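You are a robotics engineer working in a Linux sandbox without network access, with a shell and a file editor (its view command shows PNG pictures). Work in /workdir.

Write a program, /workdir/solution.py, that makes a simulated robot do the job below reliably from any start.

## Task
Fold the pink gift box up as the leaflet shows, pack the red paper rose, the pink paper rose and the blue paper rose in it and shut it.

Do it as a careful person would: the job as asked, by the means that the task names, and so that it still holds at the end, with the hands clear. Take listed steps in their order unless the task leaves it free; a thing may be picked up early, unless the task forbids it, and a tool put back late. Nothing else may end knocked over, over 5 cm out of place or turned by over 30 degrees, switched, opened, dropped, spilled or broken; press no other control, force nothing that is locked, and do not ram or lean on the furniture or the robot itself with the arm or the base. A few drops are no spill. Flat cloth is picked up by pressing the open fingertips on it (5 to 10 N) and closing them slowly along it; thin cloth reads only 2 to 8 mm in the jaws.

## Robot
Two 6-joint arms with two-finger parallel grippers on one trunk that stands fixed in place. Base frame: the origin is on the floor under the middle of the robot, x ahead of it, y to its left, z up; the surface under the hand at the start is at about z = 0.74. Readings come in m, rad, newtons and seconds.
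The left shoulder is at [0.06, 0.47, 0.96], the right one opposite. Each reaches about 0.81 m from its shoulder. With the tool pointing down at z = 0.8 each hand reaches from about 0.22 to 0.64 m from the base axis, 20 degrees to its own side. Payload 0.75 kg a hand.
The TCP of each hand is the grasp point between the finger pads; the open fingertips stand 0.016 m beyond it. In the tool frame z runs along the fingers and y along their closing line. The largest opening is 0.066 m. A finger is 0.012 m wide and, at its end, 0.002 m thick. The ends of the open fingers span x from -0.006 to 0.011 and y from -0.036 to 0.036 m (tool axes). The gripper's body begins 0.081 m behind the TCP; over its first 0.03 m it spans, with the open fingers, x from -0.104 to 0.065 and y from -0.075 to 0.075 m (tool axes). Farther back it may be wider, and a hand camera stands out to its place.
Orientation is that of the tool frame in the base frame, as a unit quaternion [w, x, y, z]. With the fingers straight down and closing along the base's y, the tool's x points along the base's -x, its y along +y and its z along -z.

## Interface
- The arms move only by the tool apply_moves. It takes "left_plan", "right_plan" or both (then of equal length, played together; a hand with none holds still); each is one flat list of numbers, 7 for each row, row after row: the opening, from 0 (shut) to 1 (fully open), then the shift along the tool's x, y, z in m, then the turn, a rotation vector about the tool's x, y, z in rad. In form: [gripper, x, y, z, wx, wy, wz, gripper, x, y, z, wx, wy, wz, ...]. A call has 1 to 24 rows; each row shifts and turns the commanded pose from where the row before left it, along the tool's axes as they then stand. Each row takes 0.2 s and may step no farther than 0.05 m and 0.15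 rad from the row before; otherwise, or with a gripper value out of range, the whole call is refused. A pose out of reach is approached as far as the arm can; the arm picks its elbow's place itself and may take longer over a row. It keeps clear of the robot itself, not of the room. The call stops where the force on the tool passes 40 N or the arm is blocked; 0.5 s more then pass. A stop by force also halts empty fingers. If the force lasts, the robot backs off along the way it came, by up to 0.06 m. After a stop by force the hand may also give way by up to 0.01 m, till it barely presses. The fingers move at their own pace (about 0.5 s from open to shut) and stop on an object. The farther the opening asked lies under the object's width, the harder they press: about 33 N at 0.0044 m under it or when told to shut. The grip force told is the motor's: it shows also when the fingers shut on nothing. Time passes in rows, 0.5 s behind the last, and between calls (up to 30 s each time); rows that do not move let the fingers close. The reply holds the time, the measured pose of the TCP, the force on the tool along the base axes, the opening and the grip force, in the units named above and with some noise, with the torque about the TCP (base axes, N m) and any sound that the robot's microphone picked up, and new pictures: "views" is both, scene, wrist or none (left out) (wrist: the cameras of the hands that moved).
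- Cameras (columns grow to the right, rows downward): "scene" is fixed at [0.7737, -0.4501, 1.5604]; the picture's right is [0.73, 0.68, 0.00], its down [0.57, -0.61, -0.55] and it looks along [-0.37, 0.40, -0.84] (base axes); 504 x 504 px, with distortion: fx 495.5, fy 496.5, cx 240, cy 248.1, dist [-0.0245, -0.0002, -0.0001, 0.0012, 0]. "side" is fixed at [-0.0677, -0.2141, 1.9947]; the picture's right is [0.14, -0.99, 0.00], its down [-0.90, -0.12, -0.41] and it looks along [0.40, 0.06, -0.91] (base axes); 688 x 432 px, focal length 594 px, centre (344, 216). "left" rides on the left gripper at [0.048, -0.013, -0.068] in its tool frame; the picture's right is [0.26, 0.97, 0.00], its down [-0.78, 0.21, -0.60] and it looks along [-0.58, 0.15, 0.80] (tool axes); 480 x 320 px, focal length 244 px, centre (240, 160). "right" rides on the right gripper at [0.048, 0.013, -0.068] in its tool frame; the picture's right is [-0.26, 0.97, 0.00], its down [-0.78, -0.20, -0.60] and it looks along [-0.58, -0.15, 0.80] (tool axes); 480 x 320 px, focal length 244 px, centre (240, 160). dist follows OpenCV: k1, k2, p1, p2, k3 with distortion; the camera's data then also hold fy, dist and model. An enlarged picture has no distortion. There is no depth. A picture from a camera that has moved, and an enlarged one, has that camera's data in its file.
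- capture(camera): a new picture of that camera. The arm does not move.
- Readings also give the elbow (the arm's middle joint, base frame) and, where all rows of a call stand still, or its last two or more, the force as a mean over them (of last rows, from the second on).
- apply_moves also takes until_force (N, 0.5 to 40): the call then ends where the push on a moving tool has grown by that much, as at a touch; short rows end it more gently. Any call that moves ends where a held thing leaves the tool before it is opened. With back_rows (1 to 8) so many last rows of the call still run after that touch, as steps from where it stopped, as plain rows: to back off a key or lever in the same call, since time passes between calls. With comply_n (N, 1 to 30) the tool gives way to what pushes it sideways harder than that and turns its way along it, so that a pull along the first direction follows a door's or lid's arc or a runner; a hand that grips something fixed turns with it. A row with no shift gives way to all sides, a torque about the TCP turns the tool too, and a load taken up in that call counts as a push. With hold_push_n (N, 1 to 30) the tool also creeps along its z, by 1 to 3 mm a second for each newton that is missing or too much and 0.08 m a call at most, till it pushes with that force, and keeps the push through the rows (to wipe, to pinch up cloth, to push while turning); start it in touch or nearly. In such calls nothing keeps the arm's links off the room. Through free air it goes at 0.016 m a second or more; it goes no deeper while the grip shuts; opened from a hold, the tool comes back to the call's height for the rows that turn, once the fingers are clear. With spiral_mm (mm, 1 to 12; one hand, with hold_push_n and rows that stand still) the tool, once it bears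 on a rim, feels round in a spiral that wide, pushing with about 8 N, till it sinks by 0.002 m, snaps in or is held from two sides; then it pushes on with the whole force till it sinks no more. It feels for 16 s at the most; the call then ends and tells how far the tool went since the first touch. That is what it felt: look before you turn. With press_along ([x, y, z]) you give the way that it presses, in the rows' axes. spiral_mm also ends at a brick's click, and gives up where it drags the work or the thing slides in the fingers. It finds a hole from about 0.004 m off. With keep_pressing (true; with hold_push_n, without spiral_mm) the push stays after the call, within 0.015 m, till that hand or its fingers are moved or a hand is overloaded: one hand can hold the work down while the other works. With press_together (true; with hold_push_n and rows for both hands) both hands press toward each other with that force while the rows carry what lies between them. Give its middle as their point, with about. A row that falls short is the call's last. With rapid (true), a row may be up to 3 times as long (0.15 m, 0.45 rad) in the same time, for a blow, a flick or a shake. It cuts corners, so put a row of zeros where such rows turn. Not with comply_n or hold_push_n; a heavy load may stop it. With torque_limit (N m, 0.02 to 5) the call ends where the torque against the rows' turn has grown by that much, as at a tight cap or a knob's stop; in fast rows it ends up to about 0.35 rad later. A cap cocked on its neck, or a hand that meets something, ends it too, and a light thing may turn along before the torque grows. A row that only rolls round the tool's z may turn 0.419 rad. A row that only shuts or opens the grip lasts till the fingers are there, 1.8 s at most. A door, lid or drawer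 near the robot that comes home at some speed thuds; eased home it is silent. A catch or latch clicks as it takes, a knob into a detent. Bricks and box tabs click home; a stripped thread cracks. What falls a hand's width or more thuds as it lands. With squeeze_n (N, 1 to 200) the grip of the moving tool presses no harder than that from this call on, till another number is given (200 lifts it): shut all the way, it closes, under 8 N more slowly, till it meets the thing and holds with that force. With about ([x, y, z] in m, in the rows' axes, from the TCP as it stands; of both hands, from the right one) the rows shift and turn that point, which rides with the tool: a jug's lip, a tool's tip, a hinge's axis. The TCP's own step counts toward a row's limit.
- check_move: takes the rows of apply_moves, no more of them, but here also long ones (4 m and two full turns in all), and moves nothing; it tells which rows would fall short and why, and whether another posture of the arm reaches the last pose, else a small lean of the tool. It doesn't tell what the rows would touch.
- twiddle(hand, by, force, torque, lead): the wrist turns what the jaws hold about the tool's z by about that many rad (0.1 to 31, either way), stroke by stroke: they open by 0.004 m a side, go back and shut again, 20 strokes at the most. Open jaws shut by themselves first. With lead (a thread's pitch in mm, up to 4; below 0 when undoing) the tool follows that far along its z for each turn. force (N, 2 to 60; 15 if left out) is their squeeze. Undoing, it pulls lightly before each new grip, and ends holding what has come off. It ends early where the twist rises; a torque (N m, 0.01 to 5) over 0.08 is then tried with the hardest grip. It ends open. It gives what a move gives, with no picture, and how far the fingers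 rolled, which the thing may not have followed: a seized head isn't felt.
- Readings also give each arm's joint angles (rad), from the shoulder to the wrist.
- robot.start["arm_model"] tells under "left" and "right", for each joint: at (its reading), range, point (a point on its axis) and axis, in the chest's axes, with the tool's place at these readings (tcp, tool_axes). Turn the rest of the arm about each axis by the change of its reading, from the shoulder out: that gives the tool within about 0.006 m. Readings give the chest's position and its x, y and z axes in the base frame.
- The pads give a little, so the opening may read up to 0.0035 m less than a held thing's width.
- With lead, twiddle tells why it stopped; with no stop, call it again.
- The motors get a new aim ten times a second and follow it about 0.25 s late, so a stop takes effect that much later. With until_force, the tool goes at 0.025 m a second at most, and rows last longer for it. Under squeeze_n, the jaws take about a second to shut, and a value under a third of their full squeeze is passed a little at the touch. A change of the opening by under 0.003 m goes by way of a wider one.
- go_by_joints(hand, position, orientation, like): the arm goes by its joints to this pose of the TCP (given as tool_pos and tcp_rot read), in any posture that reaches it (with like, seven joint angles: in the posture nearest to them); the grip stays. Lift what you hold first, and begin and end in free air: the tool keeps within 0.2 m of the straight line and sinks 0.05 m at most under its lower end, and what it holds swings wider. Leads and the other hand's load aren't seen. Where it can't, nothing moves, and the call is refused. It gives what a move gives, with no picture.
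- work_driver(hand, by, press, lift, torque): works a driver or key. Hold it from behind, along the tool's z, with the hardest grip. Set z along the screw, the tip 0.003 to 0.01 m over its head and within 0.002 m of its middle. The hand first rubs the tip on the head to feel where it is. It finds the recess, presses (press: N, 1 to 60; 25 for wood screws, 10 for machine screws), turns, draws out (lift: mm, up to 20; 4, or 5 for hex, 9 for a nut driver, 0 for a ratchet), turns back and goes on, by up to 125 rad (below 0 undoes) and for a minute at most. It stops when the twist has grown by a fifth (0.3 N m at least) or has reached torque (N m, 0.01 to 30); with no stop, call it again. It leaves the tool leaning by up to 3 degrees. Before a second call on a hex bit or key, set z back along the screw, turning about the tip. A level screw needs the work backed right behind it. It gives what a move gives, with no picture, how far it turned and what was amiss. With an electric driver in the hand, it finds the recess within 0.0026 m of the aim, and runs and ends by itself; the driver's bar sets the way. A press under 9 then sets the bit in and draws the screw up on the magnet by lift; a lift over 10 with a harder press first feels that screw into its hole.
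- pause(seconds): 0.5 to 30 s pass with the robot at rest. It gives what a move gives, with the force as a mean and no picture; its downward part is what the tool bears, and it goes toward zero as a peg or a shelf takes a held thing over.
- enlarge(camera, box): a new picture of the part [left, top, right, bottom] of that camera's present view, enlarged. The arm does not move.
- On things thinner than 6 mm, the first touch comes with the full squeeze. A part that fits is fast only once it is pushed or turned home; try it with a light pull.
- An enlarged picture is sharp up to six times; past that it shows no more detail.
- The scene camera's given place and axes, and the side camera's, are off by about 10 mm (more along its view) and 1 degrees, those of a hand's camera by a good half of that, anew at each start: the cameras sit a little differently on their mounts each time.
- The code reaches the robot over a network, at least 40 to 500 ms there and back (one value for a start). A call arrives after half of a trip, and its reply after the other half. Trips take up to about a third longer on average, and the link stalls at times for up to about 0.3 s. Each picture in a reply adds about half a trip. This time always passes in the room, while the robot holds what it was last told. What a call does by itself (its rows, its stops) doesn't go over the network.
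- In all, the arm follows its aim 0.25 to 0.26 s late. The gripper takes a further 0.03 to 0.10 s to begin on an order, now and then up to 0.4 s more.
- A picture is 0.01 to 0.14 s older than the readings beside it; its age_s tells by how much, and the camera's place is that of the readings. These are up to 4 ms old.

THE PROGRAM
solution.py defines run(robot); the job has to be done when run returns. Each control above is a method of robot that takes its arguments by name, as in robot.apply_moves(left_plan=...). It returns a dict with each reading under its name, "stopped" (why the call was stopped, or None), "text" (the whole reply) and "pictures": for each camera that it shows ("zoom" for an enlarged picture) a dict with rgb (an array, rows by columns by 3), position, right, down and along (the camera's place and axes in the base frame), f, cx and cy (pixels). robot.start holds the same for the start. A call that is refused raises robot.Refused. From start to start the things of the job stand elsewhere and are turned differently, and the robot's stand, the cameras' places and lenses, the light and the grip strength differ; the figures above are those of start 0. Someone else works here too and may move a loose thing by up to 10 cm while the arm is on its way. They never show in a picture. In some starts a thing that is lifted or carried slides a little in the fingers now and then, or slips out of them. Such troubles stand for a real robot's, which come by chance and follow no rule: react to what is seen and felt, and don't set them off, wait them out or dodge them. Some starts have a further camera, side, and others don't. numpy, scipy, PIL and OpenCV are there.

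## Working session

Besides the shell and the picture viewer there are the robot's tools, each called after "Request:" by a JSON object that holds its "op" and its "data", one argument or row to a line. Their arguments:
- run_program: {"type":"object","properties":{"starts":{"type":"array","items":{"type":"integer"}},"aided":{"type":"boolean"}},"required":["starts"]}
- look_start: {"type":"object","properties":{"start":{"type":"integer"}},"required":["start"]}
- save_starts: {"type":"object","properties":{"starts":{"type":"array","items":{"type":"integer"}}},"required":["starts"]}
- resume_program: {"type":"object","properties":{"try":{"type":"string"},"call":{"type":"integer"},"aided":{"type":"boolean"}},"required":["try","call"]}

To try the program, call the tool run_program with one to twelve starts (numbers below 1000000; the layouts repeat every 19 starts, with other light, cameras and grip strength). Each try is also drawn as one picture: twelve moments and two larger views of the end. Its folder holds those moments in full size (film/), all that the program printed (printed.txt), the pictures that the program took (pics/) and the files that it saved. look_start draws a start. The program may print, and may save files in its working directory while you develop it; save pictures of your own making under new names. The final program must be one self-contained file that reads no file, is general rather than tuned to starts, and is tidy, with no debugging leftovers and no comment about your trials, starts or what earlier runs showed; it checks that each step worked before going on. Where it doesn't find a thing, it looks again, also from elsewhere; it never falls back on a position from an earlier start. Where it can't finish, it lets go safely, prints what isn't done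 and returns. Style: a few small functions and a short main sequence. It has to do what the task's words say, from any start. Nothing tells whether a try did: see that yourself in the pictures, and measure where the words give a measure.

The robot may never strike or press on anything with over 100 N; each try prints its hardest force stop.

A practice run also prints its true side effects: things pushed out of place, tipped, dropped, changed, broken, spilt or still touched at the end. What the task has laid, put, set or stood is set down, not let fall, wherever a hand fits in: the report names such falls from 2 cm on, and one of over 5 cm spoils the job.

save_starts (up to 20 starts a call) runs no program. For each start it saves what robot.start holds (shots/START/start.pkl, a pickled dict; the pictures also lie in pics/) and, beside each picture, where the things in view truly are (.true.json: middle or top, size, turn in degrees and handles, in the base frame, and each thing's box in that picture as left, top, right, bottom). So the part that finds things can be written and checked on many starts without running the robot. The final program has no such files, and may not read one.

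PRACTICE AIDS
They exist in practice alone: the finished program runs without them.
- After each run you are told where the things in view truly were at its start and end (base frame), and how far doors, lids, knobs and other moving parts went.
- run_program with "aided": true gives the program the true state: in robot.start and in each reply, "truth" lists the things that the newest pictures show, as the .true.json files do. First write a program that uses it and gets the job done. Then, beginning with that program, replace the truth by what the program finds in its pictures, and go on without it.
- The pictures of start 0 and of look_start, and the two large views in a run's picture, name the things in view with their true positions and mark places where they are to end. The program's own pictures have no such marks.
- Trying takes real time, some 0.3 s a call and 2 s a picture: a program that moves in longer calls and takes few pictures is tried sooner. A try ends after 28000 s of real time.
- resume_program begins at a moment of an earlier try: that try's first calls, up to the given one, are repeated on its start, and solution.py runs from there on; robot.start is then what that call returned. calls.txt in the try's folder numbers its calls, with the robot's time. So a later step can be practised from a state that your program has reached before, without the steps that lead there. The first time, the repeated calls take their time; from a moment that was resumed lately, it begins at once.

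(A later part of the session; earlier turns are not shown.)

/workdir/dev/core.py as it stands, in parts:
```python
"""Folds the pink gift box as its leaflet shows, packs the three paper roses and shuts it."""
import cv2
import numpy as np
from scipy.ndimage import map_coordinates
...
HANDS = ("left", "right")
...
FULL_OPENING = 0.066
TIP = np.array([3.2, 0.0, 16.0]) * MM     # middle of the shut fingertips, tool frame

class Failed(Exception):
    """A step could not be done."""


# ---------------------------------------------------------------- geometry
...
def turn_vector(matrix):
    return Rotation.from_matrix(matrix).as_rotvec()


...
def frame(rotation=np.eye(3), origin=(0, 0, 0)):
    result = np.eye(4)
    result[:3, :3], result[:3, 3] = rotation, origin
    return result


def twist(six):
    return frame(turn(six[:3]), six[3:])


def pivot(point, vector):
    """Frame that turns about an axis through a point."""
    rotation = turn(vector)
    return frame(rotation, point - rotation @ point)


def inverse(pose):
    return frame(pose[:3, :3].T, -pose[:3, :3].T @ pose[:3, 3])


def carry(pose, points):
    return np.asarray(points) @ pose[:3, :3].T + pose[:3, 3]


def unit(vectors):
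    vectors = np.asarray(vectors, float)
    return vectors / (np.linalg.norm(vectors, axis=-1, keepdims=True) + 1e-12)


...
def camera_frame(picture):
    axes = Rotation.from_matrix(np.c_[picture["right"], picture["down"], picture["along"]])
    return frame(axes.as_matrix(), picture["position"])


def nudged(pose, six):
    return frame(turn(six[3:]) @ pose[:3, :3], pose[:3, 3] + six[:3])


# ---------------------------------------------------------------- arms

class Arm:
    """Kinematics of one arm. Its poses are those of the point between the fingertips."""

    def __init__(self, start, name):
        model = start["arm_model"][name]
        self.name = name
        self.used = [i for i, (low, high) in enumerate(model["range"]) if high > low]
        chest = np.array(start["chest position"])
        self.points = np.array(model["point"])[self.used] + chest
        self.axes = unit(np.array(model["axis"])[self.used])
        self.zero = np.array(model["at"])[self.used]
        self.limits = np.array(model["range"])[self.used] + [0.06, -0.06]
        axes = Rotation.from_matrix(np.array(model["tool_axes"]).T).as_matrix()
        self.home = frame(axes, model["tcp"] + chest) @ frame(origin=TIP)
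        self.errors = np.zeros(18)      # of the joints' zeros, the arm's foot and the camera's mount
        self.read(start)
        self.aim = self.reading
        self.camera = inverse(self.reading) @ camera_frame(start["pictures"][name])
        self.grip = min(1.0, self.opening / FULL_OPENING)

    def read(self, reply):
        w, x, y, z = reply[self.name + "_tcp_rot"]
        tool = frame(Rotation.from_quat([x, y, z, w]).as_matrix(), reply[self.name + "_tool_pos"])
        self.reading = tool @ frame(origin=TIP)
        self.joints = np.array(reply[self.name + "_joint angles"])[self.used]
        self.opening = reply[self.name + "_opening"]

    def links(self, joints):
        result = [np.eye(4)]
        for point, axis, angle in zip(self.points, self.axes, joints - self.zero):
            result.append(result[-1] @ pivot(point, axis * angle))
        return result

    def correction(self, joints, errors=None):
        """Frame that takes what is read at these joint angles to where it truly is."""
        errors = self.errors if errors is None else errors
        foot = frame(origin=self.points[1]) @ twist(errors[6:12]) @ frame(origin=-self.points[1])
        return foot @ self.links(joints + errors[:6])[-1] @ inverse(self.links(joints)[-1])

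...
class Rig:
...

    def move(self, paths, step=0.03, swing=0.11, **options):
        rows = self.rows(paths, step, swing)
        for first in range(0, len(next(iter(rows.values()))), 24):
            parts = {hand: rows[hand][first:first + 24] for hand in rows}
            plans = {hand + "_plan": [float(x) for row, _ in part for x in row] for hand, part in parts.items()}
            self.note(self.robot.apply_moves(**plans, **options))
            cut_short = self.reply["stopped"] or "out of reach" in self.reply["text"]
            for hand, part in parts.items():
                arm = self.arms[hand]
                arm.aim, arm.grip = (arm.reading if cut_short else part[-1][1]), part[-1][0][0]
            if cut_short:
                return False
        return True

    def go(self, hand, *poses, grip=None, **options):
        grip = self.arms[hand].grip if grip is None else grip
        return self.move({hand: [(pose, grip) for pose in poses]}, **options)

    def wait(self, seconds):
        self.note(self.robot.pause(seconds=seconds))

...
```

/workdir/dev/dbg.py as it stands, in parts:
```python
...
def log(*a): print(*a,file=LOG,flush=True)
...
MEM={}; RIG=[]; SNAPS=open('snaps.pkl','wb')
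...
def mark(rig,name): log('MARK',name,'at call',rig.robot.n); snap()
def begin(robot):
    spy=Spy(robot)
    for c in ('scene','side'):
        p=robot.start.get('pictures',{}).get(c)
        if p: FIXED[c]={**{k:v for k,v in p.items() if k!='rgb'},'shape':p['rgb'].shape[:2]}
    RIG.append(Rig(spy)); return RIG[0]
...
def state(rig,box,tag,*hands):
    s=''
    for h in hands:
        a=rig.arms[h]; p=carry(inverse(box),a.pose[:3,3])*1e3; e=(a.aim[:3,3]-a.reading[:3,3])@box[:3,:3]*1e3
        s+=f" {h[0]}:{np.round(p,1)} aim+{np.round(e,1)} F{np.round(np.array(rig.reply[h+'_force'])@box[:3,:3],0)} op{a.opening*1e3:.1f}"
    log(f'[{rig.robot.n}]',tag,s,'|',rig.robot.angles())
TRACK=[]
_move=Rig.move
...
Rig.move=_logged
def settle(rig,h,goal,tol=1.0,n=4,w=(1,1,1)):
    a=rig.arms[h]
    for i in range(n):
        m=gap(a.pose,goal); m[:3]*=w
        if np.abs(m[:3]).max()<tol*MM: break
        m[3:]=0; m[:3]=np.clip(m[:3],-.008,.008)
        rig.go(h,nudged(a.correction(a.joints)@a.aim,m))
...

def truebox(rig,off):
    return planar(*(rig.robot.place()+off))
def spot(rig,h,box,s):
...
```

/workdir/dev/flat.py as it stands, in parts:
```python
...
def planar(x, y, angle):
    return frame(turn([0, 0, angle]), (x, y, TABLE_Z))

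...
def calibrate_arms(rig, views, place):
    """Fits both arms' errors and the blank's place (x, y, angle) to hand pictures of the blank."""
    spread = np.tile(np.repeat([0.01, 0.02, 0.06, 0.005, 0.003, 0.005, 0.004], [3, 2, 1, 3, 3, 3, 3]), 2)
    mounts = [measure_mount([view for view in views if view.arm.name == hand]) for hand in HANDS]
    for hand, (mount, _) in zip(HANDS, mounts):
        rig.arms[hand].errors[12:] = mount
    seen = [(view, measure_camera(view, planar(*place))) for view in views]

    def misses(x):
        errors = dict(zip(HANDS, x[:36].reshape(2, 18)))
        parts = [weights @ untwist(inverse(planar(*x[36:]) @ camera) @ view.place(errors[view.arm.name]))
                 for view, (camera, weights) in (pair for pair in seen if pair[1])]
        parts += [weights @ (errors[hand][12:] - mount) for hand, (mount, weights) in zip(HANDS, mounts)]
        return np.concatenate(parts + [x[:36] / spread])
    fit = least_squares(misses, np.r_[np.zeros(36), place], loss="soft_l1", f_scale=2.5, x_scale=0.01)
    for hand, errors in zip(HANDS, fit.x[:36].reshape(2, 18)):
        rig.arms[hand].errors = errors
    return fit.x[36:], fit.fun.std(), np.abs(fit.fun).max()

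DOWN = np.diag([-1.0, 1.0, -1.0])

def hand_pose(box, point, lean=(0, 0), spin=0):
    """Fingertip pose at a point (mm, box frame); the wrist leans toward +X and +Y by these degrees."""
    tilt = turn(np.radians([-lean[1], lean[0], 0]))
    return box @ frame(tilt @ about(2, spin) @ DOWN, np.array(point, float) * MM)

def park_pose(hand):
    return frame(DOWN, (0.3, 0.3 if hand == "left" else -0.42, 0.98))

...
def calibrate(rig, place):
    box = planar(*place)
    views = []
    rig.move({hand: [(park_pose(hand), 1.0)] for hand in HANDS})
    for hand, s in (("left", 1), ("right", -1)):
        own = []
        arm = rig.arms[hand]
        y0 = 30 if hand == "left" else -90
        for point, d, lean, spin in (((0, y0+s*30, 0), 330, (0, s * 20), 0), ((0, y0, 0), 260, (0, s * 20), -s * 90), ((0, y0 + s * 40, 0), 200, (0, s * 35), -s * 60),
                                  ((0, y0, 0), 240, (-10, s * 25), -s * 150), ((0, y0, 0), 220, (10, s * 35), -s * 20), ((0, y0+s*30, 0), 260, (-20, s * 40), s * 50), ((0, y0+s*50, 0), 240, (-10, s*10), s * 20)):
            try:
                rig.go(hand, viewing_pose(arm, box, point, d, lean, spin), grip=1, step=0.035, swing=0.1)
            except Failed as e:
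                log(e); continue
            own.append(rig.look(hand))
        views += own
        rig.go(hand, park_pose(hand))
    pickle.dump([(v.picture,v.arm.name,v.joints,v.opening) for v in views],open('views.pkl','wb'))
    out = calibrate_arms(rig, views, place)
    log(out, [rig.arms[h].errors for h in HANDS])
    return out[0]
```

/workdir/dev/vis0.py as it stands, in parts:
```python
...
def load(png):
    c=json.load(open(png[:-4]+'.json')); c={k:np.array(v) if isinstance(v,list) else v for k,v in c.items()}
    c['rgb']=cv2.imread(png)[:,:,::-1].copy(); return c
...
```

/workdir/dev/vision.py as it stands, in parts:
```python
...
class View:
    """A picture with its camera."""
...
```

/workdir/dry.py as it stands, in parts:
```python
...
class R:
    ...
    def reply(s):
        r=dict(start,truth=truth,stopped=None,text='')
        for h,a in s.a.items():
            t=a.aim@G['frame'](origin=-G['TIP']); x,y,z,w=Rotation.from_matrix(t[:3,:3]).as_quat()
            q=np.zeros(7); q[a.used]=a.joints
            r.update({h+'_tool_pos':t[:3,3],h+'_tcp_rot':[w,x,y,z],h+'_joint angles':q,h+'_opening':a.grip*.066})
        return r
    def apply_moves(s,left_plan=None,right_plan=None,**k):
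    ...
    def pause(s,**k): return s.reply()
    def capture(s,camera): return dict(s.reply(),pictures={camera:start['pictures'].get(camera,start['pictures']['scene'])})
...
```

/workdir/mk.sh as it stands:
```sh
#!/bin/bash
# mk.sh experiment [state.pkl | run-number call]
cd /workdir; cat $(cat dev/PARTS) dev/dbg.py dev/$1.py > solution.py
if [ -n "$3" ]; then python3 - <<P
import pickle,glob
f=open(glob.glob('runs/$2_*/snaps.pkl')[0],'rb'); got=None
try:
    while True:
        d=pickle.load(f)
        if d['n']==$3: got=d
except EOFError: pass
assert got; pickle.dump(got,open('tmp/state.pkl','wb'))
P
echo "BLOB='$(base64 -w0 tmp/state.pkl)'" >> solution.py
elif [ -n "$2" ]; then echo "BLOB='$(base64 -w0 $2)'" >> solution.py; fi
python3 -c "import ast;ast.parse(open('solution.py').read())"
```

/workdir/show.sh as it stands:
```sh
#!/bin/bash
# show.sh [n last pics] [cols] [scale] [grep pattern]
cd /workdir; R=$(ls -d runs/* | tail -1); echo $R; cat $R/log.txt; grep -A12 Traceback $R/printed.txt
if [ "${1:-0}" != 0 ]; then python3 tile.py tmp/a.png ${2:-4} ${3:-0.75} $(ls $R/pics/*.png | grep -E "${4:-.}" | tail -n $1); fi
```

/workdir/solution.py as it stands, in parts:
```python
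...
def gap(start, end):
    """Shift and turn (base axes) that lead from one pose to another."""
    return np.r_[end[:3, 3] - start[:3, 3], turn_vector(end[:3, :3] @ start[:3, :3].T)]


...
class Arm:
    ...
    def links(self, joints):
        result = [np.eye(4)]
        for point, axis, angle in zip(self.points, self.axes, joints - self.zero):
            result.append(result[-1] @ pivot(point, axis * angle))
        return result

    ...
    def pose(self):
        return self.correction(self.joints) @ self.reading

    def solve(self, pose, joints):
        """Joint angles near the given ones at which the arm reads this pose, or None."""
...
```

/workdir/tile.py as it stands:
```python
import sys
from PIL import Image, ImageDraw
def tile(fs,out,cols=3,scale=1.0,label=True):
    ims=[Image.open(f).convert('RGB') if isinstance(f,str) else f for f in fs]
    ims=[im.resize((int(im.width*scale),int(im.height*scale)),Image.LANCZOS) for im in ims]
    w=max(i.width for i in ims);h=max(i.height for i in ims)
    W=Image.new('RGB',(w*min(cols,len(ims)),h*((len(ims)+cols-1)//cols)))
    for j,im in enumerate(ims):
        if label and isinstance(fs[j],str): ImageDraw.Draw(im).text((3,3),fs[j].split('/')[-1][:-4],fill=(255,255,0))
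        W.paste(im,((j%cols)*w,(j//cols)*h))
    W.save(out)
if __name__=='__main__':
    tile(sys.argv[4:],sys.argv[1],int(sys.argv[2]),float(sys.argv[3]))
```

```bash
cd /workdir && python3 - <<'E'
s=open('dev/core.py').read()
s=s.replace("""        self.opening = reply[self.name + "_opening"]
""","""        self.opening = reply[self.name + "_opening"]
        self.load = np.r_[reply[self.name + "_force"], reply[self.name + "_wrist_torque"]]
""")
open('dev/core.py','w').write(s)
s=open('dev/dbg.py').read()
a=s.index("TRACK=[]"); b=s.index("def settle(")
s=s[:a]+s[b:]
open('dev/dbg.py','w').write(s)
E
cat > dev/e6.py <<'E'
def run(robot):
    rig=begin(robot); t=time.time(); p0=rig.robot.place()
    place=calibrate(rig,p0); MEM['off']=place-p0; log('off',MEM['off']); mark(rig,'cal')
    box=planar(*place); rng=np.random.default_rng(1)
    for h,s in (('left',1),('right',-1)):
        for lean,spin,P in (((0,s*25),0,(0,s*20,60)),((-15,s*15),-s*90,(-40,s*40,50)),((15,s*40),s*60,(40,s*10,70))):
            base=hand_pose(box,P,lean,spin); rig.go(h,base,grip=0)
            for i in range(9):
                rig.go(h,nudged(base,np.r_[rng.normal(0,.012,3),rng.normal(0,.05,3)]))
                if i%3==0: rig.wait(1)
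            for z in (10,-5,-15,10,60): rig.go(h,hand_pose(box,(P[0],P[1],z),lean,spin))
        rig.go(h,park_pose(h))
E
./mk.sh e6
```

```text
(no output)
```

Request:
{"op": "run_program", "data": {
  "starts": [1],
  "aided": true
}}

```text
start 1: the program crashed; ended at 127 s after 86 calls; force stops 0; side effects: none; picture: runs/019_start1/film.png
truly, at the start (base frame, m): pink gift box middle [0.354, -0.061, 0.741], turned 171.0 degrees; paper rose middle [0.533, 0.154, 0.753], turned -14.0 degrees; pink gift box inside top [0.354, -0.063, 0.743], turned 171.0 degrees; paper rose middle [0.345, 0.172, 0.754], turned 61.0 degrees; paper rose middle [0.631, 0.075, 0.754], turned 99.0 degrees; glue applicator middle [0.52, 0.275, 0.804], turned -90.0 degrees; fringed pompom middle [0.39, 0.3, 0.751], turned 90.0 degrees; pink gift box inner wall middle [0.378, 0.084, 0.741], turned to 0.0 degrees (shut 90.0, open 0.0); pink gift box wall top middle [0.374, 0.06, 0.741], turned to 0.0 degrees (shut 90.0, open 0.0); pink gift box back wall middle [0.338, -0.158, 0.741], turned to -0.0 degrees (shut 90.0, open 0.0); pink gift box right back ear middle [0.247, -0.143, 0.741], turned to 0.0 degrees (shut 90.0, open 0.0); pink gift box front wall middle [0.37, 0.036, 0.741], turned to -0.0 degrees (shut 90.0, open 0.0); pink gift box right front ear middle [0.278, 0.052, 0.741], turned to -0.0 degrees (shut 90.0, open 0.0); pink gift box right side middle [0.262, -0.047, 0.741], turned to -0.0 degrees (shut 90.0, open 0.0); pink gift box left back ear middle [0.43, -0.173, 0.741], turned to 0.0 degrees (shut 90.0, open 0.0); pink gift box lid middle [0.324, -0.25, 0.741], turned to 0.0 degrees (shut 90.0, open 0.0)
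truly, at the end (base frame, m): pink gift box middle [0.358, -0.068, 0.742], turned 171.0 degrees; paper rose middle [0.533, 0.154, 0.753], turned -14.0 degrees; pink gift box inside top [0.358, -0.069, 0.743], turned 171.0 degrees; paper rose middle [0.345, 0.172, 0.754], turned 61.0 degrees; paper rose middle [0.631, 0.075, 0.754], turned 99.0 degrees; pink gift box left side middle [0.45, -0.082, 0.742], turned to 0.2 degrees (shut 90.0, open 0.0); pink gift box front wall middle [0.373, 0.03, 0.742], turned to 0.1 degrees (shut 90.0, open 0.0); pink gift box left front ear middle [0.465, 0.017, 0.742], turned to 0.0 degrees (shut 90.0, open 0.0); pink gift box wall top middle [0.377, 0.054, 0.742], turned to -0.0 degrees (shut 90.0, open 0.0); pink gift box inner wall middle [0.381, 0.078, 0.742], turned to -0.0 degrees (shut 90.0, open 0.0); pink gift box back wall middle [0.343, -0.165, 0.741], turned to -0.0 degrees (shut 90.0, open 0.0); pink gift box left back ear middle [0.435, -0.178, 0.742], turned to 0.3 degrees (shut 90.0, open 0.0); pink gift box right side middle [0.266, -0.053, 0.742], turned to 0.2 degrees (shut 90.0, open 0.0); pink gift box right front ear middle [0.282, 0.046, 0.742], turned to 0.0 degrees (shut 90.0, open 0.0); pink gift box right back ear middle [0.252, -0.15, 0.742], turned to 0.1 degrees (shut 90.0, open 0.0); pink gift box lid middle [0.329, -0.257, 0.742], turned to 0.0 degrees (shut 90.0, open 0.0)
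truly, parts that move: pink gift box inner wall turns from 90 (shut) to 0 (open) degrees: 0 at the start, 0 to 0 on the way, -0 at the end; pink gift box wall top turns from 90 (shut) to 0 (open) degrees: 0 at the start, 0 to 0 on the way, -0 at the end; pink gift box back wall turns from 90 (shut) to 0 (open) degrees: -0 at the start, -0 to -0 on the way, -0 at the end; pink gift box right back ear turns from 90 (shut) to 0 (open) degrees: 0 at the start, 0 to 0.1 on the way, 0.1 at the end; pink gift box front wall turns from 90 (shut) to 0 (open) degrees: -0 at the start, -0 to 0.1 on the way, 0.1 at the end; pink gift box right front ear turns from 90 (shut) to 0 (open) degrees: -0 at the start, -0 to -0 on the way, 0 at the end; pink gift box right side turns from 90 (shut) to 0 (open) degrees: -0 at the start, -0 to 0.2 on the way, 0.2 at the end; pink gift box left back ear turns from 90 (shut) to 0 (open) degrees: 0 at the start, 0 to 0.3 on the way, 0.3 at the end
Traceback (most recent call last):
  File "solution.py", line 507, in run
    rig.go(h,nudged(base,np.r_[rng.normal(0,.012,3),rng.normal(0,.05,3)]))
    ~~~~~~^^^^^^^^^^^^^^^^^^^^^^^^^^^^^^^^^^^^^^^^^^^^^^^^^^^^^^^^^^^^^^^^
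  File "solution.py", line 195, in go
    return self.move({hand: [(pose, grip) for pose in poses]}, **options)
           ~~~~~~~~~^^^^^^^^^^^^^^^^^^^^^^^^^^^^^^^^^^^^^^^^^^^^^^^^^^^^^
  File "solution.py", line 180, in move
    rows = self.rows(paths, step, swing)
  File "solution.py", line 174, in rows
    state[hand] = self.arms[hand].order(nudged(start, way * i / count), state[hand][1])
                  ~~~~~~~~~~~~~~~~~~~~~^^^^^^^^^^^^^^^^^^^^^^^^^^^^^^^^^^^^^^^^^^^^^^^^
  File "solution.py", line 145, in order
    raise Failed(f"the {self.name} arm does not reach {np.round(pose[:3, 3], 3)}")
<run_path>.Failed: the left arm does not reach [ 0.409 -0.068  0.791]
```

```bash
cd /workdir && ./show.sh | grep -v ^view; cat > tmp/fitk.py <<'E'
import pickle,runpy,os,glob,sys,numpy as np
os.chdir('/workdir/tmp'); G=runpy.run_path('/workdir/solution.py'); np.set_printoptions(precision=2,suppress=True,linewidth=200)
def snaps(r):
    f=open(glob.glob(f'/workdir/runs/{r}_*/snaps.pkl')[0],'rb'); o=[]
    try:
        while True: o.append(pickle.load(f))
    except EOFError: return o
S=snaps(sys.argv[1])
for hand in ('left','right'):
    E=[];T=[];D=[];Q=[];Z=[];last=None;mis=[]
    for d in S:
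        A=G['Arm'].__new__(G['Arm']); A.__dict__.update(d['arms'][hand]); q=A.joints
        L=A.links(q); tcp=(L[-1]@A.home@G['frame'](origin=-G['TIP']))[:3,3]
        ax=np.array([l[:3,:3]@x for l,x in zip(L,A.axes)]); pt=np.array([G['carry'](l,p) for l,p in zip(L,A.points)])
        J=np.c_[np.cross(ax,tcp-pt),ax].T
        mis.append(G['gap'](L[-1]@A.home,A.reading))
        qa,qr=A.solve(A.aim,q),A.solve(A.reading,q)
        if last is not None and np.abs(qa-last).max()>1e-3:
            E.append(qr-qa); T.append(J.T@A.load); D.append(qa-last); Q.append(q); Z.append(A.pose[2,3])
        last=qa
    E,T,D,Q,Z=map(np.array,(E,T,D,Q,Z)); print(hand,len(E),'model miss',np.abs(mis).max(0)*1e3)
    for j in range(6):
        k=np.polyfit(E[:,j],T[:,j],1); m=(np.abs(D[:,j])>.03)&(Z>.76)
        f=np.linalg.lstsq(np.c_[-np.sign(D[m,j]),np.ones(m.sum())],E[m,j],rcond=None)[0]
        ft=np.linalg.lstsq(np.c_[-np.sign(D[m,j]),np.ones(m.sum())],T[m,j],rcond=None)[0]
        print(j,'K,b',k,'res Nm %.2f of %.2f'%((np.polyval(k,E[:,j])-T[:,j]).std(),T[:,j].std()),'fric,bias mrad',f*1e3,'res %.1f'%(1e3*(-np.sign(D[m,j])*f[0]+f[1]-E[m,j]).std()),'Nm',ft,m.sum())
E
python3 tmp/fitk.py 019
```

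```text
runs/019_start1
(array([ 0.3587, -0.063 , -0.1602]), np.float64(0.6621897365782733), np.float64(2.4457807035946484)) [array([-0.0149, -0.0002, -0.0009,  0.0457, -0.0084,  0.0247, -0.0024,  0.0004,  0.0033,  0.0007,  0.0005,  0.0009, -0.0111,  0.0038, -0.0027,  0.004 ,  0.0001, -0.0098]), array([-0.0053,  0.0011, -0.0003,  0.0107, -0.0175, -0.017 , -0.0046, -0.0034, -0.0013, -0.0007, -0.0005,  0.0013, -0.0033,  0.0031,  0.0069,  0.0056, -0.0007, -0.0007])]
off [ 0.0047 -0.002  -0.0031]
MARK cal at call 45
Traceback (most recent call last):
  File "solution.py", line 507, in run
    rig.go(h,nudged(base,np.r_[rng.normal(0,.012,3),rng.normal(0,.05,3)]))
    ~~~~~~^^^^^^^^^^^^^^^^^^^^^^^^^^^^^^^^^^^^^^^^^^^^^^^^^^^^^^^^^^^^^^^^
  File "solution.py", line 195, in go
    return self.move({hand: [(pose, grip) for pose in poses]}, **options)
           ~~~~~~~~~^^^^^^^^^^^^^^^^^^^^^^^^^^^^^^^^^^^^^^^^^^^^^^^^^^^^^
  File "solution.py", line 180, in move
    rows = self.rows(paths, step, swing)
left 43 model miss [1.   0.75 1.03 2.28 2.1  2.75]
0 K,b [27.75 -0.01] res Nm 0.52 of 0.52 fric,bias mrad [0.85 1.68] res 2.4 Nm [-0.13 -0.07] 24
1 K,b [76.04 -1.37] res Nm 1.81 of 2.26 fric,bias mrad [12.62 14.79] res 10.3 Nm [0.19 0.33] 25
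2 K,b [94.77  0.83] res Nm 1.20 of 1.57 fric,bias mrad [  5.34 -11.66] res 10.2 Nm [ 1.32 -0.26] 26
3 K,b [5.54 0.11] res Nm 0.16 of 0.16 fric,bias mrad [  4.22 -10.59] res 5.9 Nm [-0.    0.03] 29
4 K,b [38.41 -0.29] res Nm 1.16 of 1.20 fric,bias mrad [4.47 4.18] res 5.8 Nm [-0.31 -0.17] 26
5 K,b [-1.27  0.  ] res Nm 0.03 of 0.04 fric,bias mrad [4.25 7.95] res 4.3 Nm [-0.01 -0.  ] 29
right 9 model miss [0.56 0.62 0.7  2.12 3.37 2.45]
0 K,b [-10.46  -0.12] res Nm 0.16 of 0.17 fric,bias mrad [ 1.53 -1.13] res 4.7 Nm [ 0.06 -0.12] 9
1 K,b [40.12 -0.06] res Nm 0.61 of 0.74 fric,bias mrad [10.07 -0.17] res 3.5 Nm [ 0.49 -0.06] 9
2 K,b [91.82 -0.53] res Nm 0.68 of 1.14 fric,bias mrad [6.31 1.09] res 7.8 Nm [ 0.72 -0.42] 9
3 K,b [-1.6   0.09] res Nm 0.08 of 0.08 fric,bias mrad [2.56 8.76] res 6.9 Nm [-0.02  0.08] 8
4 K,b [-13.64  -0.1 ] res Nm 0.43 of 0.45 fric,bias mrad [ 4.88 -2.84] res 6.7 Nm [-0.16 -0.03] 9
5 K,b [1.68 0.  ] res Nm 0.05 of 0.05 fric,bias mrad [-2.34 -6.97] res 6.5 Nm [ 0.01 -0.02] 9
```

```bash
cd /workdir && cat > tmp/fitk.py <<'E'
import pickle,runpy,os,glob,sys,numpy as np
from scipy.optimize import least_squares
os.chdir('/workdir/tmp'); G=runpy.run_path('/workdir/solution.py'); np.set_printoptions(precision=2,suppress=True,linewidth=200)
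def snaps(r):
    f=open(glob.glob(f'/workdir/runs/{r}_*/snaps.pkl')[0],'rb'); o=[]
    try:
        while True: o.append(pickle.load(f))
    except EOFError: return o
S=snaps(sys.argv[1]); gap,tw,fr=G['gap'],G['twist'],G['frame']
for hand in sys.argv[2:]:
    R=[];last=None
    for d in S:
        A=G['Arm'].__new__(G['Arm']); A.__dict__.update(d['arms'][hand]); q=A.joints
        L=A.links(q); tcp=(L[-1]@A.home@fr(origin=-G['TIP']))[:3,3]
        ax=np.array([l[:3,:3]@x for l,x in zip(L,A.axes)]); pt=np.array([G['carry'](l,p) for l,p in zip(L,A.points)])
        J=np.c_[np.cross(ax,tcp-pt),ax].T
        qa=A.solve(A.aim,q)
        if last is None: first=A.reading; print('first',A.load,first)
        elif np.abs(qa-last).max()>1e-3: R.append((A,J,qa-last))
        last=qa
    T=fr(origin=-G['TIP']); c=fr(origin=first[:3,3])
    def err(x,A,J): return np.linalg.solve(J,gap(c@tw(x[:6])@G['inverse'](c)@A.aim@T,A.reading@T))
    def res(x): return np.concatenate([(np.linalg.solve(J.T,x[6:12]*err(x,A,J))-A.load)/np.repeat([1,.03],3) for A,J,_ in R])
    f=least_squares(res,np.r_[np.zeros(6),43,265,227,10,37,10],x_scale=np.r_[[.01]*6,[20]*6],loss='soft_l1')
    print(hand,len(R),'X mrad,mm',f.x[:6]*1e3,'K',f.x[6:],'res',f.fun.reshape(-1,6).std(0))
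    E=np.array([err(f.x,A,J) for A,J,_ in R]); D=np.array([d for _,_,d in R]); Z=np.array([A.pose[2,3] for A,_,_ in R])
    for j in range(6):
        m=(np.abs(D[:,j])>.03)&(Z>.76)
        g=np.linalg.lstsq(np.c_[-np.sign(D[m,j]),np.ones(m.sum())],E[m,j],rcond=None)[0]
        print(j,'fric,bias mrad',g*1e3,'res %.1f'%(1e3*(-np.sign(D[m,j])*g[0]+g[1]-E[m,j]).std()),m.sum())
    for (A,J,d),e in zip(R,E): print(np.round(d*1e3),np.round(e*1e3,1),np.round(J.T@A.load,1),'%.3f'%A.pose[2,3])
E
python3 tmp/fitk.py 019 left
```

```text
first [ 0.1   0.2   0.2   0.02  0.   -0.01] [[-1.    0.   -0.01  0.36]
 [ 0.    1.    0.01  0.2 ]
 [ 0.01  0.01 -1.    0.96]
 [ 0.    0.    0.    1.  ]]
left 43 X mrad,mm [ 31.88  11.47   1.04   1.21  -1.29 -12.67] K [ 6.62  3.34 -1.46  1.24 10.7  -1.62] res [4.15 5.72 5.26 2.71 2.03 1.64]
0 fric,bias mrad [-0.55 -0.09] res 3.9 24
1 fric,bias mrad [ 12.59 -24.36] res 8.3 25
2 fric,bias mrad [ 5.89 -0.59] res 6.5 26
3 fric,bias mrad [1.9  0.64] res 9.0 29
4 fric,bias mrad [5.38 2.96] res 5.5 26
5 fric,bias mrad [ 2.19 -0.07] res 7.8 29
[-107. -363.  376.   -2.  -27. -105.] [ -8.7 -27.1  -1.3  19.3  -3.8 -18.4] [ 0.1 -0.1 -1.6  0.1 -1.1  0. ] 0.979
[ 282.  423. -404.  290. -241.   20.] [ -3.1 -46.4  12.6   3.8  10.3   2. ] [ 0.5  0.4  1.5 -0.   1.  -0. ] 0.959
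[  -73.   218.   -57.    44.  -133. -1704.] [  1.  -40.7  11.7   8.8   8.4  -2.9] [-0.1  0.   1.5 -0.2  1.1 -0. ] 0.877
[-128.   37.  280.  538. -262.  -86.] [  0.1 -40.6 -10.3   2.8  20.8   1.8] [ 0.1 -1.1 -1.1  0.2 -0.1 -0. ] 0.822
[  153.   -70.  -123.  -502.   -55. -1024.] [ -3.1 -15.5   4.5  17.5   7.5  -7.9] [-0.4  1.4 -0.3 -0.  -0.5  0. ] 0.850
[-130.  176. -164.  390.  330. 1965.] [  1.9 -37.9  -2.9  11.6   9.5 -13.6] [ 0.1 -1.2 -1.   0.3 -0.1 -0. ] 0.845
[ 175. -428.  700.  805. -714.  362.] [ -2.  -20.4  -4.4  -7.9   5.8   8.3] [-0.2  1.1 -0.8  0.1 -0.2 -0. ] 0.867
[  163.   258.  -666. -1598.   648.  1119.] [ -1.8 -44.6  15.2   3.   -9.7   2.4] [-0.   0.3  1.7  0.1  1.   0. ] 0.876
[-442. -615.  433.   33.  427. -651.] [-12.  -23.5  -1.7  21.6 -10.9 -14.3] [-0.  -0.1 -1.7  0.  -1.2 -0. ] 0.979
[ 335.  997. -790.  365. -465.  -97.] [  1.2 -34.8  -3.9  -9.9   8.2   8.2] [ 0.8  0.4  1.7 -0.   1.1 -0. ] 0.800
[ -43.  -33.   77.  127.  -36. -103.] [  0.9  -1.5 -18.3  -9.3  12.4  10.2] [-0.8  0.2 -2.1  0.1 -1.6 -0. ] 0.789
[  51.   -6.  -21. -145.   19.  144.] [  1.5  -6.1   6.9  16.   -6.4 -10. ] [ 0.3  2.4  1.  -0.1 -0.2 -0. ] 0.787
[ 12.  53. -70. -12.  37. -13.] [  0.3 -37.3   5.6   0.8  -4.    7.4] [ 0.1  0.2  1.6 -0.1  1.1  0.1] 0.794
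[-19. -14.  26.  84. -13.   8.] [  2.9 -22.1 -10.4  -1.2   5.9  -0.9] [-0.3 -1.  -1.5  0.1 -0.8 -0.1] 0.796
[ 68.  -2.  11. -41. -60.  25.] [  5.2 -20.9  -8.1  -1.5  12.6  -0.1] [ 0.6  0.  -0.9  0.2 -0.5  0. ] 0.791
[ -75.  185. -390. -127.  310.  101.] [ -2.2 -35.2  -2.2   1.9   8.3   5. ] [ 0.1  1.5  2.6 -0.2  1.8 -0. ] 0.797
[  53. -156.  307.   43. -264. -119.] [ 2.3 -5.6 -7.9  0.1  6.5  6.3] [-0.5  0.5 -1.6 -0.1 -1.5 -0. ] 0.787
[-35.  17. -19.  59.  51. -35.] [  3.6 -25.3   7.3  -6.3  -2.8   6.4] [ 0.3  0.9  1.3 -0.1  0.7 -0. ] 0.790
[ -57.  -55.  107.  105.  -27. -124.] [-2.2 -9.4 -1.9  0.2  0.3  1.5] [-1.1  0.  -2.1  0.  -1.6 -0. ] 0.790
[  46.  103.  -20.  -55. -105.   60.] [  2.3 -36.9   3.3   7.5  13.   -2.9] [ 0.3 -0.1  1.4 -0.   1.2  0. ] 0.750
[ -0.  30.  -5.  12. -23. -17.] [  2.1 -45.6  -7.5   5.3  15.5   4.1] [ 0.8 -3.9 -0.1  0.3  1.4 -0. ] 0.744
[ -0.  21.  -5.   8. -15. -11.] [  1.6 -56.3 -16.7  10.1  18.1   4.1] [ 0.5 -8.7 -1.9  0.6  1.6 -0. ] 0.743
[  0. -52.   9. -20.  38.  27.] [  0.7 -11.8 -19.8  13.6   1.8  -6.9] [ 0.4 -1.7 -2.9  0.5 -1.7  0. ] 0.744
[  0. -91.  -7. -38.  89.  56.] [ -0.3 -10.8  -0.9   8.5  -6.2  -5.4] [-0.2  0.4 -1.6  0.1 -1.5  0. ] 0.787
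[  172.  -151.   308.  -510.  -251. -1100.] [ -2.1 -12.2  -0.4  -5.2   0.1  10.5] [ 0.1  0.8 -1.5 -0.  -1.1  0. ] 0.778
[ 13.  15. -59. -83.  19.  43.] [ -0.5 -27.6  11.3  -4.8   0.9   4.4] [0.3 1.2 1.5 0.2 0.5 0. ] 0.793
[ -36.  -17.  126.  167. -130. -141.] [  3.4 -10.9  -2.9 -19.4   3.   11.5] [ 0.   0.6 -1.7 -0.1 -1.1 -0.1] 0.766
[-14.  38. -70.  25. 116. -24.] [  4.9 -42.8  14.8  -6.6  -8.6   1.2] [ 0.1  0.6  1.9  0.   1.  -0. ] 0.771
[  51.  -65.   39. -127.   18.   66.] [  2.  -13.2   0.4  -3.   -7.7   1. ] [ 0.   0.6 -1.4 -0.  -1.1  0. ] 0.782
[ 16.  11. -24. -94. -40.  94.] [ -0.4 -25.6   9.8  -3.3   9.3   1.2] [-0.2  1.3  1.3  0.1  0.6  0. ] 0.790
[-63.  31. -10. 149.  12. -69.] [  2.3 -40.   10.2  -9.7  -1.5   2.2] [-0.   0.3  1.9  0.   1.  -0. ] 0.782
[ -29.    1.  -29.  152.   33. -266.] [  4.1 -37.9   3.4  -3.9   2.9   4.8] [ 0.6  0.1  1.5  0.1  0.9 -0. ] 0.789
[  86.   20.   33. -299.  -54.  443.] [  2.8 -39.2  -6.   -1.1   4.   -1.5] [ 0.2 -1.1 -0.8 -0.  -0.1  0. ] 0.777
[ -22.  -87.   40.   78.   28. -204.] [  7.   -9.4  -7.1 -14.6  -2.    9.8] [ 0.5  0.4 -1.6 -0.  -1.2 -0. ] 0.793
[ -3. 133. -40.  18. -86.  75.] [  4.2 -40.7   6.3  -6.7   9.1  -4.4] [-0.  -0.4  1.4 -0.   1.  -0. ] 0.751
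[ -0.  33.  -3.  -6. -30.   7.] [  2.3 -54.2   2.7  -2.1   4.4  -6.9] [ 0.1 -5.  -0.2 -0.   1.  -0. ] 0.745
[ -0.  22.  -3.  -4. -19.   5.] [  3.1 -66.6  -6.3  -6.9   7.7  -2.1] [-0.1 -9.  -1.5 -0.1  1.   0. ] 0.745
[  0. -55.   6.  11.  49. -12.] [  3.4 -20.6  -6.6 -10.3 -10.5   3.4] [-0.  -1.2 -2.2 -0.2 -1.2 -0.1] 0.745
[  0. -99. -10.  17. 108. -21.] [  2.7  -8.5   4.8 -12.8  -5.1   7.4] [ 0.3  1.3  0.  -0.  -0.4 -0.1] 0.784
[-315.  430. -741.  818.  613. 1800.] [  4.4 -12.9  -0.6   3.7   0.1  -8.4] [-1.1 -0.3 -1.7  0.  -1.8 -0. ] 0.796
[-13. -23.  71.  70. -72. 136.] [  2.3   2.2 -10.7   6.8   8.3 -11.8] [-1.4 -0.4 -2.3  0.2 -2.4 -0. ] 0.792
[ -17.   67. -113.  -25.   12.   54.] [  3.5 -30.3  -2.3  10.1   2.9  -1.1] [1.4 0.5 1.8 0.  1.9 0.1] 0.801
[  34. -102.  190.  -10. -101.  -52.] [  2.5   4.  -18.1  13.1   7.9   4.3] [-0.7  0.2 -1.9  0.2 -2.1  0. ] 0.785
```

```bash
cd /workdir && python3 - <<'E'
s=open('dev/core.py').read()
a=s.index("# ---------------------------------------------------------------- arms")
s=s[:a]+'''# ---------------------------------------------------------------- arms

STIFFNESS = np.array([43.0, 265, 227, 10, 37, 10])           # of the joints, N m per rad
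STICTION = np.array([2.5, 12, 5.5, 3, 5, 3]) * 1e-3          # by how much a moving joint trails, rad
NO_PUSH = np.zeros(6)


class Arm:
    """Kinematics of one arm. Its poses are those of the point between the fingertips."""

    def __init__(self, start, name):
        model = start["arm_model"][name]
        self.name = name
        self.used = [i for i, (low, high) in enumerate(model["range"]) if high > low]
        chest = np.array(start["chest position"])
        self.points = np.array(model["point"])[self.used] + chest
        self.axes = unit(np.array(model["axis"])[self.used])
        self.zero = np.array(model["at"])[self.used]
        self.limits = np.array(model["range"])[self.used] + [0.06, -0.06]
        axes = Rotation.from_matrix(np.array(model["tool_axes"]).T).as_matrix()
        self.home = frame(axes, model["tcp"] + chest) @ frame(origin=TIP)
        self.errors = np.zeros(18)      # of the joints' zeros, the arm's foot and the camera's mount
        self.read(start)
        self.rest()
        self.aim = frame(DOWN, self.reading[:3, 3])
        self.camera = inverse(self.reading) @ camera_frame(start["pictures"][name])
        self.grip = min(1.0, self.opening / FULL_OPENING)

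    def read(self, reply):
        w, x, y, z = reply[self.name + "_tcp_rot"]
        tool = frame(Rotation.from_quat([x, y, z, w]).as_matrix(), reply[self.name + "_tool_pos"])
        self.reading = tool @ frame(origin=TIP)
        self.joints = np.array(reply[self.name + "_joint angles"])[self.used]
        self.opening = reply[self.name + "_opening"]
        self.load = np.r_[reply[self.name + "_force"], reply[self.name + "_wrist_torque"]]

    def rest(self):
        """The commanded pose has become the measured one."""
        self.aim, self.goal, self.push = self.reading, self.pose, NO_PUSH
        self.planned, self.heading, self.trim = self.solve(self.reading, self.joints), np.zeros(6), np.zeros(6)

    def learn(self, miss):
        """Later moves make up for this miss (shift and turn from the goal)."""
        self.trim = self.trim - miss
        self.goal = nudged(self.goal, miss)
        self.planned = self.reach(self.goal, self.planned)[1]

    def links(self, joints):
        result = [np.eye(4)]
        for point, axis, angle in zip(self.points, self.axes, joints - self.zero):
            result.append(result[-1] @ pivot(point, axis * angle))
        return result

    def correction(self, joints, errors=None):
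        """Frame that takes what is read at these joint angles to where it truly is."""
        errors = self.errors if errors is None else errors
        foot = frame(origin=self.points[1]) @ twist(errors[6:12]) @ frame(origin=-self.points[1])
        return foot @ self.links(joints + errors[:6])[-1] @ inverse(self.links(joints)[-1])

    @property
    def pose(self):
        return self.correction(self.joints) @ self.reading

    def forward(self, joints):
        """The pose at these joint angles, and its slope."""
        links = self.links(joints)
        pose = links[-1] @ self.home
        axes = np.array([link[:3, :3] @ axis for link, axis in zip(links, self.axes)])
        points = np.array([carry(link, point) for link, point in zip(links, self.points)])
        return pose, np.c_[np.cross(axes, pose[:3, 3] - points), axes].T

    def solve(self, pose, joints):
        """Joint angles near the given ones at which the arm reads this pose, or None."""
        for _ in range(40):
            now, slope = self.forward(joints)
            miss = gap(now, pose)
            if np.abs(miss).max() < 1e-4:
                return joints
            step = np.linalg.solve(slope.T @ slope + 1e-5 * np.eye(6), slope.T @ miss)
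            joints = np.clip(joints + step / max(1, np.abs(step).max() / 0.3), *self.limits.T)
        return None

    def reach(self, pose, joints):
        """What the arm reads at a true pose, and its joint angles there."""
        for _ in range(2):
            reading = inverse(self.correction(joints)) @ pose
            joints = self.solve(reading, joints)
            if joints is None:
                raise Failed(f"the {self.name} arm does not reach {np.round(pose[:3, 3], 3)}")
        return reading, joints

    def row(self, pose, grip, push):
        """Plans a row to a true pose, allowing for the joints' friction and for how they give under the push."""
        reading, joints = self.reach(pose, self.planned)
        self.heading = np.clip(self.heading + (joints - self.planned) / 0.002, -1, 1)
        slope = self.forward(joints)[1]
        aim = nudged(reading, slope @ (STICTION * self.heading + slope.T @ push / STIFFNESS) + self.trim)
        move = frame(origin=TIP) @ inverse(self.aim) @ aim @ frame(origin=-TIP)
        self.aim, self.goal, self.grip, self.push, self.planned = aim, pose, grip, push, joints
        return [grip, *move[:3, 3], *turn_vector(move[:3, :3])]


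class Rig:
    """Moves the arms along true poses and takes pictures with true camera poses."""

    def __init__(self, robot):
        self.robot = robot
        self.arms = {hand: Arm(robot.start, hand) for hand in HANDS}
        self.reply = robot.start

    def note(self, reply):
        self.reply = reply
        for arm in self.arms.values():
            arm.read(reply)

    def rows(self, paths, step, swing):
        """Cuts paths of (pose, grip, push) into rows, each with the arm's state after it."""
        arms = {hand: copy(self.arms[hand]) for hand in paths}
        rows = {hand: [] for hand in paths}
        for goals in zip(*paths.values()):
            starts = [copy(arm) for arm in arms.values()]
            ways = [gap(start.goal, goal[0]) for start, goal in zip(starts, goals)]
            count = int(max(max(np.linalg.norm(way[:3]) / step, np.linalg.norm(way[3:]) / swing,
                                np.linalg.norm(goal[2][:3] - start.push[:3]) / 8)
                            for start, way, goal in zip(starts, ways, goals)) + 0.95) or 1
            for hand, start, way, (_, grip, push) in zip(paths, starts, ways, goals):
                for share in np.arange(1, count + 1) / count:
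                    row = arms[hand].row(nudged(start.goal, way * share), start.grip + (grip - start.grip) * share,
                                         start.push + (push - start.push) * share)
                    rows[hand].append((row, copy(arms[hand])))
        return rows

    def move(self, paths, step=0.03, swing=0.1, **options):
        rows = self.rows(paths, step, swing)
        for first in range(0, len(next(iter(rows.values()))), 24):
            parts = {hand: rows[hand][first:first + 24] for hand in rows}
            plans = {hand + "_plan": [float(x) for row, _ in part for x in row] for hand, part in parts.items()}
            reply = self.robot.apply_moves(**plans, **options)
            for hand, part in parts.items():
                vars(self.arms[hand]).update(vars(part[-1][1]))
            self.note(reply)
            if reply["stopped"] or "out of reach" in reply["text"]:
                for hand in parts:
                    self.arms[hand].rest()
                return False
        return True

    def go(self, hand, *poses, grip=None, push=NO_PUSH, **options):
        grip = self.arms[hand].grip if grip is None else grip
        return self.move({hand: [(pose, grip, push) for pose in poses]}, **options)

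    def fly(self, hand, *poses, **options):
        """A move through free air, which also tells how far the arm hangs off its goal."""
        arm = self.arms[hand]
        if self.go(hand, *poses, **options):
            arm.learn(gap(arm.goal, arm.pose))

    def wait(self, seconds):
        self.note(self.robot.pause(seconds=seconds))

    def look(self, camera):
        if camera in HANDS:
            self.wait(0.6)
        picture = self.robot.capture(camera=camera)["pictures"][camera]
        return View(picture, self.arms.get(camera))
'''
s=s.replace("import cv2\n","from copy import copy\n\nimport cv2\n").replace("\n\n\nclass Failed","\nDOWN = np.diag([-1.0, 1.0, -1.0])         # the tool's axes with the fingers straight down\n\n\nclass Failed")
open('dev/core.py','w').write(s)
s=open('dev/flat.py').read()
s=s.replace("DOWN = np.diag([-1.0, 1.0, -1.0])\n","").replace("(park_pose(hand), 1.0)]","(park_pose(hand), 1.0, NO_PUSH)]").replace("step=0.035, swing=0.1","step=0.03, swing=0.1").replace("""        rig.arms[hand].errors = errors
    return fit""","""        arm = rig.arms[hand]
        arm.errors = errors
        arm.goal = arm.correction(arm.planned) @ arm.forward(arm.planned)[0]
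    return fit""")
open('dev/flat.py','w').write(s)
s=open('dev/dbg.py').read()
a=s.index("def settle("); b=s.index("def truebox(")
s=s[:a]+s[b:]
s=s.replace("e=(a.aim[:3,3]-a.reading[:3,3])@box[:3,:3]*1e3","g=gap(a.goal,a.pose); e=np.r_[g[:3]@box[:3,:3]*1e3,g[3:]@box[:3,:3]*57.3]").replace("aim+{np.round(e,1)}","miss{np.round(e,1)}")
s=s.replace("def truebox(rig,off):\n    return planar(*(rig.robot.place()+off))","def truebox(rig):\n    return planar(*(rig.robot.place()+MEM['off']))")
open('dev/dbg.py','w').write(s)
E
cat > dev/e6.py <<'E'
def run(robot):
    rig=begin(robot); t=time.time(); p0=rig.robot.place()
    place=calibrate(rig,p0); MEM['off']=place-p0; log('off',MEM['off']); mark(rig,'cal')
    box=planar(*place); rng=np.random.default_rng(1)
    for h,s in (('left',1),('right',-1)):
        for lean,spin,P in (((0,s*30),0,(0,s*20,60)),((-15,s*15),-s*90,(-40,s*40,50))):
            base=hand_pose(box,P,lean,spin); rig.go(h,base,grip=0); state(rig,box,'far',h); a=rig.arms[h]; a.learn(gap(a.goal,a.pose))
            for i in range(5):
                rig.go(h,nudged(base,np.r_[rng.normal(0,.012,3),rng.normal(0,.03,3)])); state(rig,box,'rnd',h)
            rig.fly(h,hand_pose(box,(P[0],P[1],15),lean,spin))
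            for f in (0,8,16,24,0): rig.go(h,hand_pose(box,(P[0],P[1],4),lean,spin),push=np.r_[0,0,-f,0,0,0.]); state(rig,box,f'f{f}',h)
            rig.go(h,base); state(rig,box,'up',h)
        rig.go(h,park_pose(h))
    mark(rig,'end')
E
./mk.sh e6
```

```text
(no output)
```

Request:
{"op": "run_program", "data": {
  "starts": [1],
  "aided": true
}}

```text
start 1: the program ran to its end; ended at 143 s after 99 calls; force stops 0; side effects: none; picture: runs/020_start1/film.png
truly, at the start (base frame, m): pink gift box middle [0.354, -0.061, 0.741], turned 171.0 degrees; paper rose middle [0.533, 0.154, 0.753], turned -14.0 degrees; pink gift box inside top [0.354, -0.063, 0.743], turned 171.0 degrees; paper rose middle [0.345, 0.172, 0.754], turned 61.0 degrees; paper rose middle [0.631, 0.075, 0.754], turned 99.0 degrees; glue applicator middle [0.52, 0.275, 0.804], turned -90.0 degrees; fringed pompom middle [0.39, 0.3, 0.751], turned 90.0 degrees; pink gift box inner wall middle [0.378, 0.084, 0.741], turned to 0.0 degrees (shut 90.0, open 0.0); pink gift box wall top middle [0.374, 0.06, 0.741], turned to 0.0 degrees (shut 90.0, open 0.0); pink gift box back wall middle [0.338, -0.158, 0.741], turned to -0.0 degrees (shut 90.0, open 0.0); pink gift box right back ear middle [0.247, -0.143, 0.741], turned to 0.0 degrees (shut 90.0, open 0.0); pink gift box front wall middle [0.37, 0.036, 0.741], turned to -0.0 degrees (shut 90.0, open 0.0); pink gift box right front ear middle [0.278, 0.052, 0.741], turned to -0.0 degrees (shut 90.0, open 0.0); pink gift box right side middle [0.262, -0.047, 0.741], turned to -0.0 degrees (shut 90.0, open 0.0); pink gift box left back ear middle [0.43, -0.173, 0.741], turned to 0.0 degrees (shut 90.0, open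 0.0); pink gift box lid middle [0.324, -0.25, 0.741], turned to 0.0 degrees (shut 90.0, open 0.0)
truly, at the end (base frame, m): pink gift box middle [0.357, -0.058, 0.742], turned 171.0 degrees; paper rose middle [0.533, 0.154, 0.753], turned -14.0 degrees; pink gift box inside top [0.357, -0.06, 0.743], turned 171.0 degrees; paper rose middle [0.345, 0.172, 0.754], turned 61.0 degrees; paper rose middle [0.631, 0.075, 0.754], turned 99.0 degrees; pink gift box lid flap middle [0.311, -0.334, 0.741], turned to -0.0 degrees (shut 90.0, open 0.0); fringed pompom middle [0.39, 0.3, 0.751], turned 90.0 degrees; glue applicator middle [0.52, 0.275, 0.804], turned -90.0 degrees; pink gift box lid middle [0.325, -0.247, 0.742], turned to -0.0 degrees (shut 90.0, open 0.0); pink gift box left lid wing middle [0.407, -0.263, 0.742], turned to -0.0 degrees (shut 90.0, open 0.0); pink gift box right lid wing middle [0.243, -0.236, 0.742], turned to 0.0 degrees (shut 90.0, open 0.0); dotted tin lid middle [0.475, 0.425, 0.752], turned -90.0 degrees; pink gift box inner wall middle [0.381, 0.088, 0.742], turned to -0.0 degrees (shut 90.0, open 0.0); pink gift box right front ear middle [0.282, 0.056, 0.742], turned to 0.0 degrees (shut 90.0, open 0.0); pink gift box wall top middle [0.377, 0.063, 0.742], turned to -0.0 degrees (shut 90.0, open 0.0); pink gift box back wall middle [0.341, -0.155, 0.742], turned to 0.0 degrees (shut 90.0, open 0.0)
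truly, parts that move: pink gift box inner wall turns from 90 (shut) to 0 (open) degrees: 0 at the start, 0 to 0 on the way, -0 at the end; pink gift box wall top turns from 90 (shut) to 0 (open) degrees: 0 at the start, 0 to 0 on the way, -0 at the end; pink gift box back wall turns from 90 (shut) to 0 (open) degrees: -0 at the start, -0 to 0.2 on the way, 0 at the end; pink gift box right back ear turns from 90 (shut) to 0 (open) degrees: 0 at the start, 0 to 0.2 on the way, 0.2 at the end; pink gift box front wall turns from 90 (shut) to 0 (open) degrees: -0 at the start, -0 to -0 on the way, 0 at the end; pink gift box right front ear turns from 90 (shut) to 0 (open) degrees: -0 at the start, -0 to -0 on the way, 0 at the end; pink gift box right side turns from 90 (shut) to 0 (open) degrees: -0 at the start, -0 to 0.3 on the way, 0.3 at the end; pink gift box left back ear turns from 90 (shut) to 0 (open) degrees: 0 at the start, 0 to 0.1 on the way, 0.1 at the end
```

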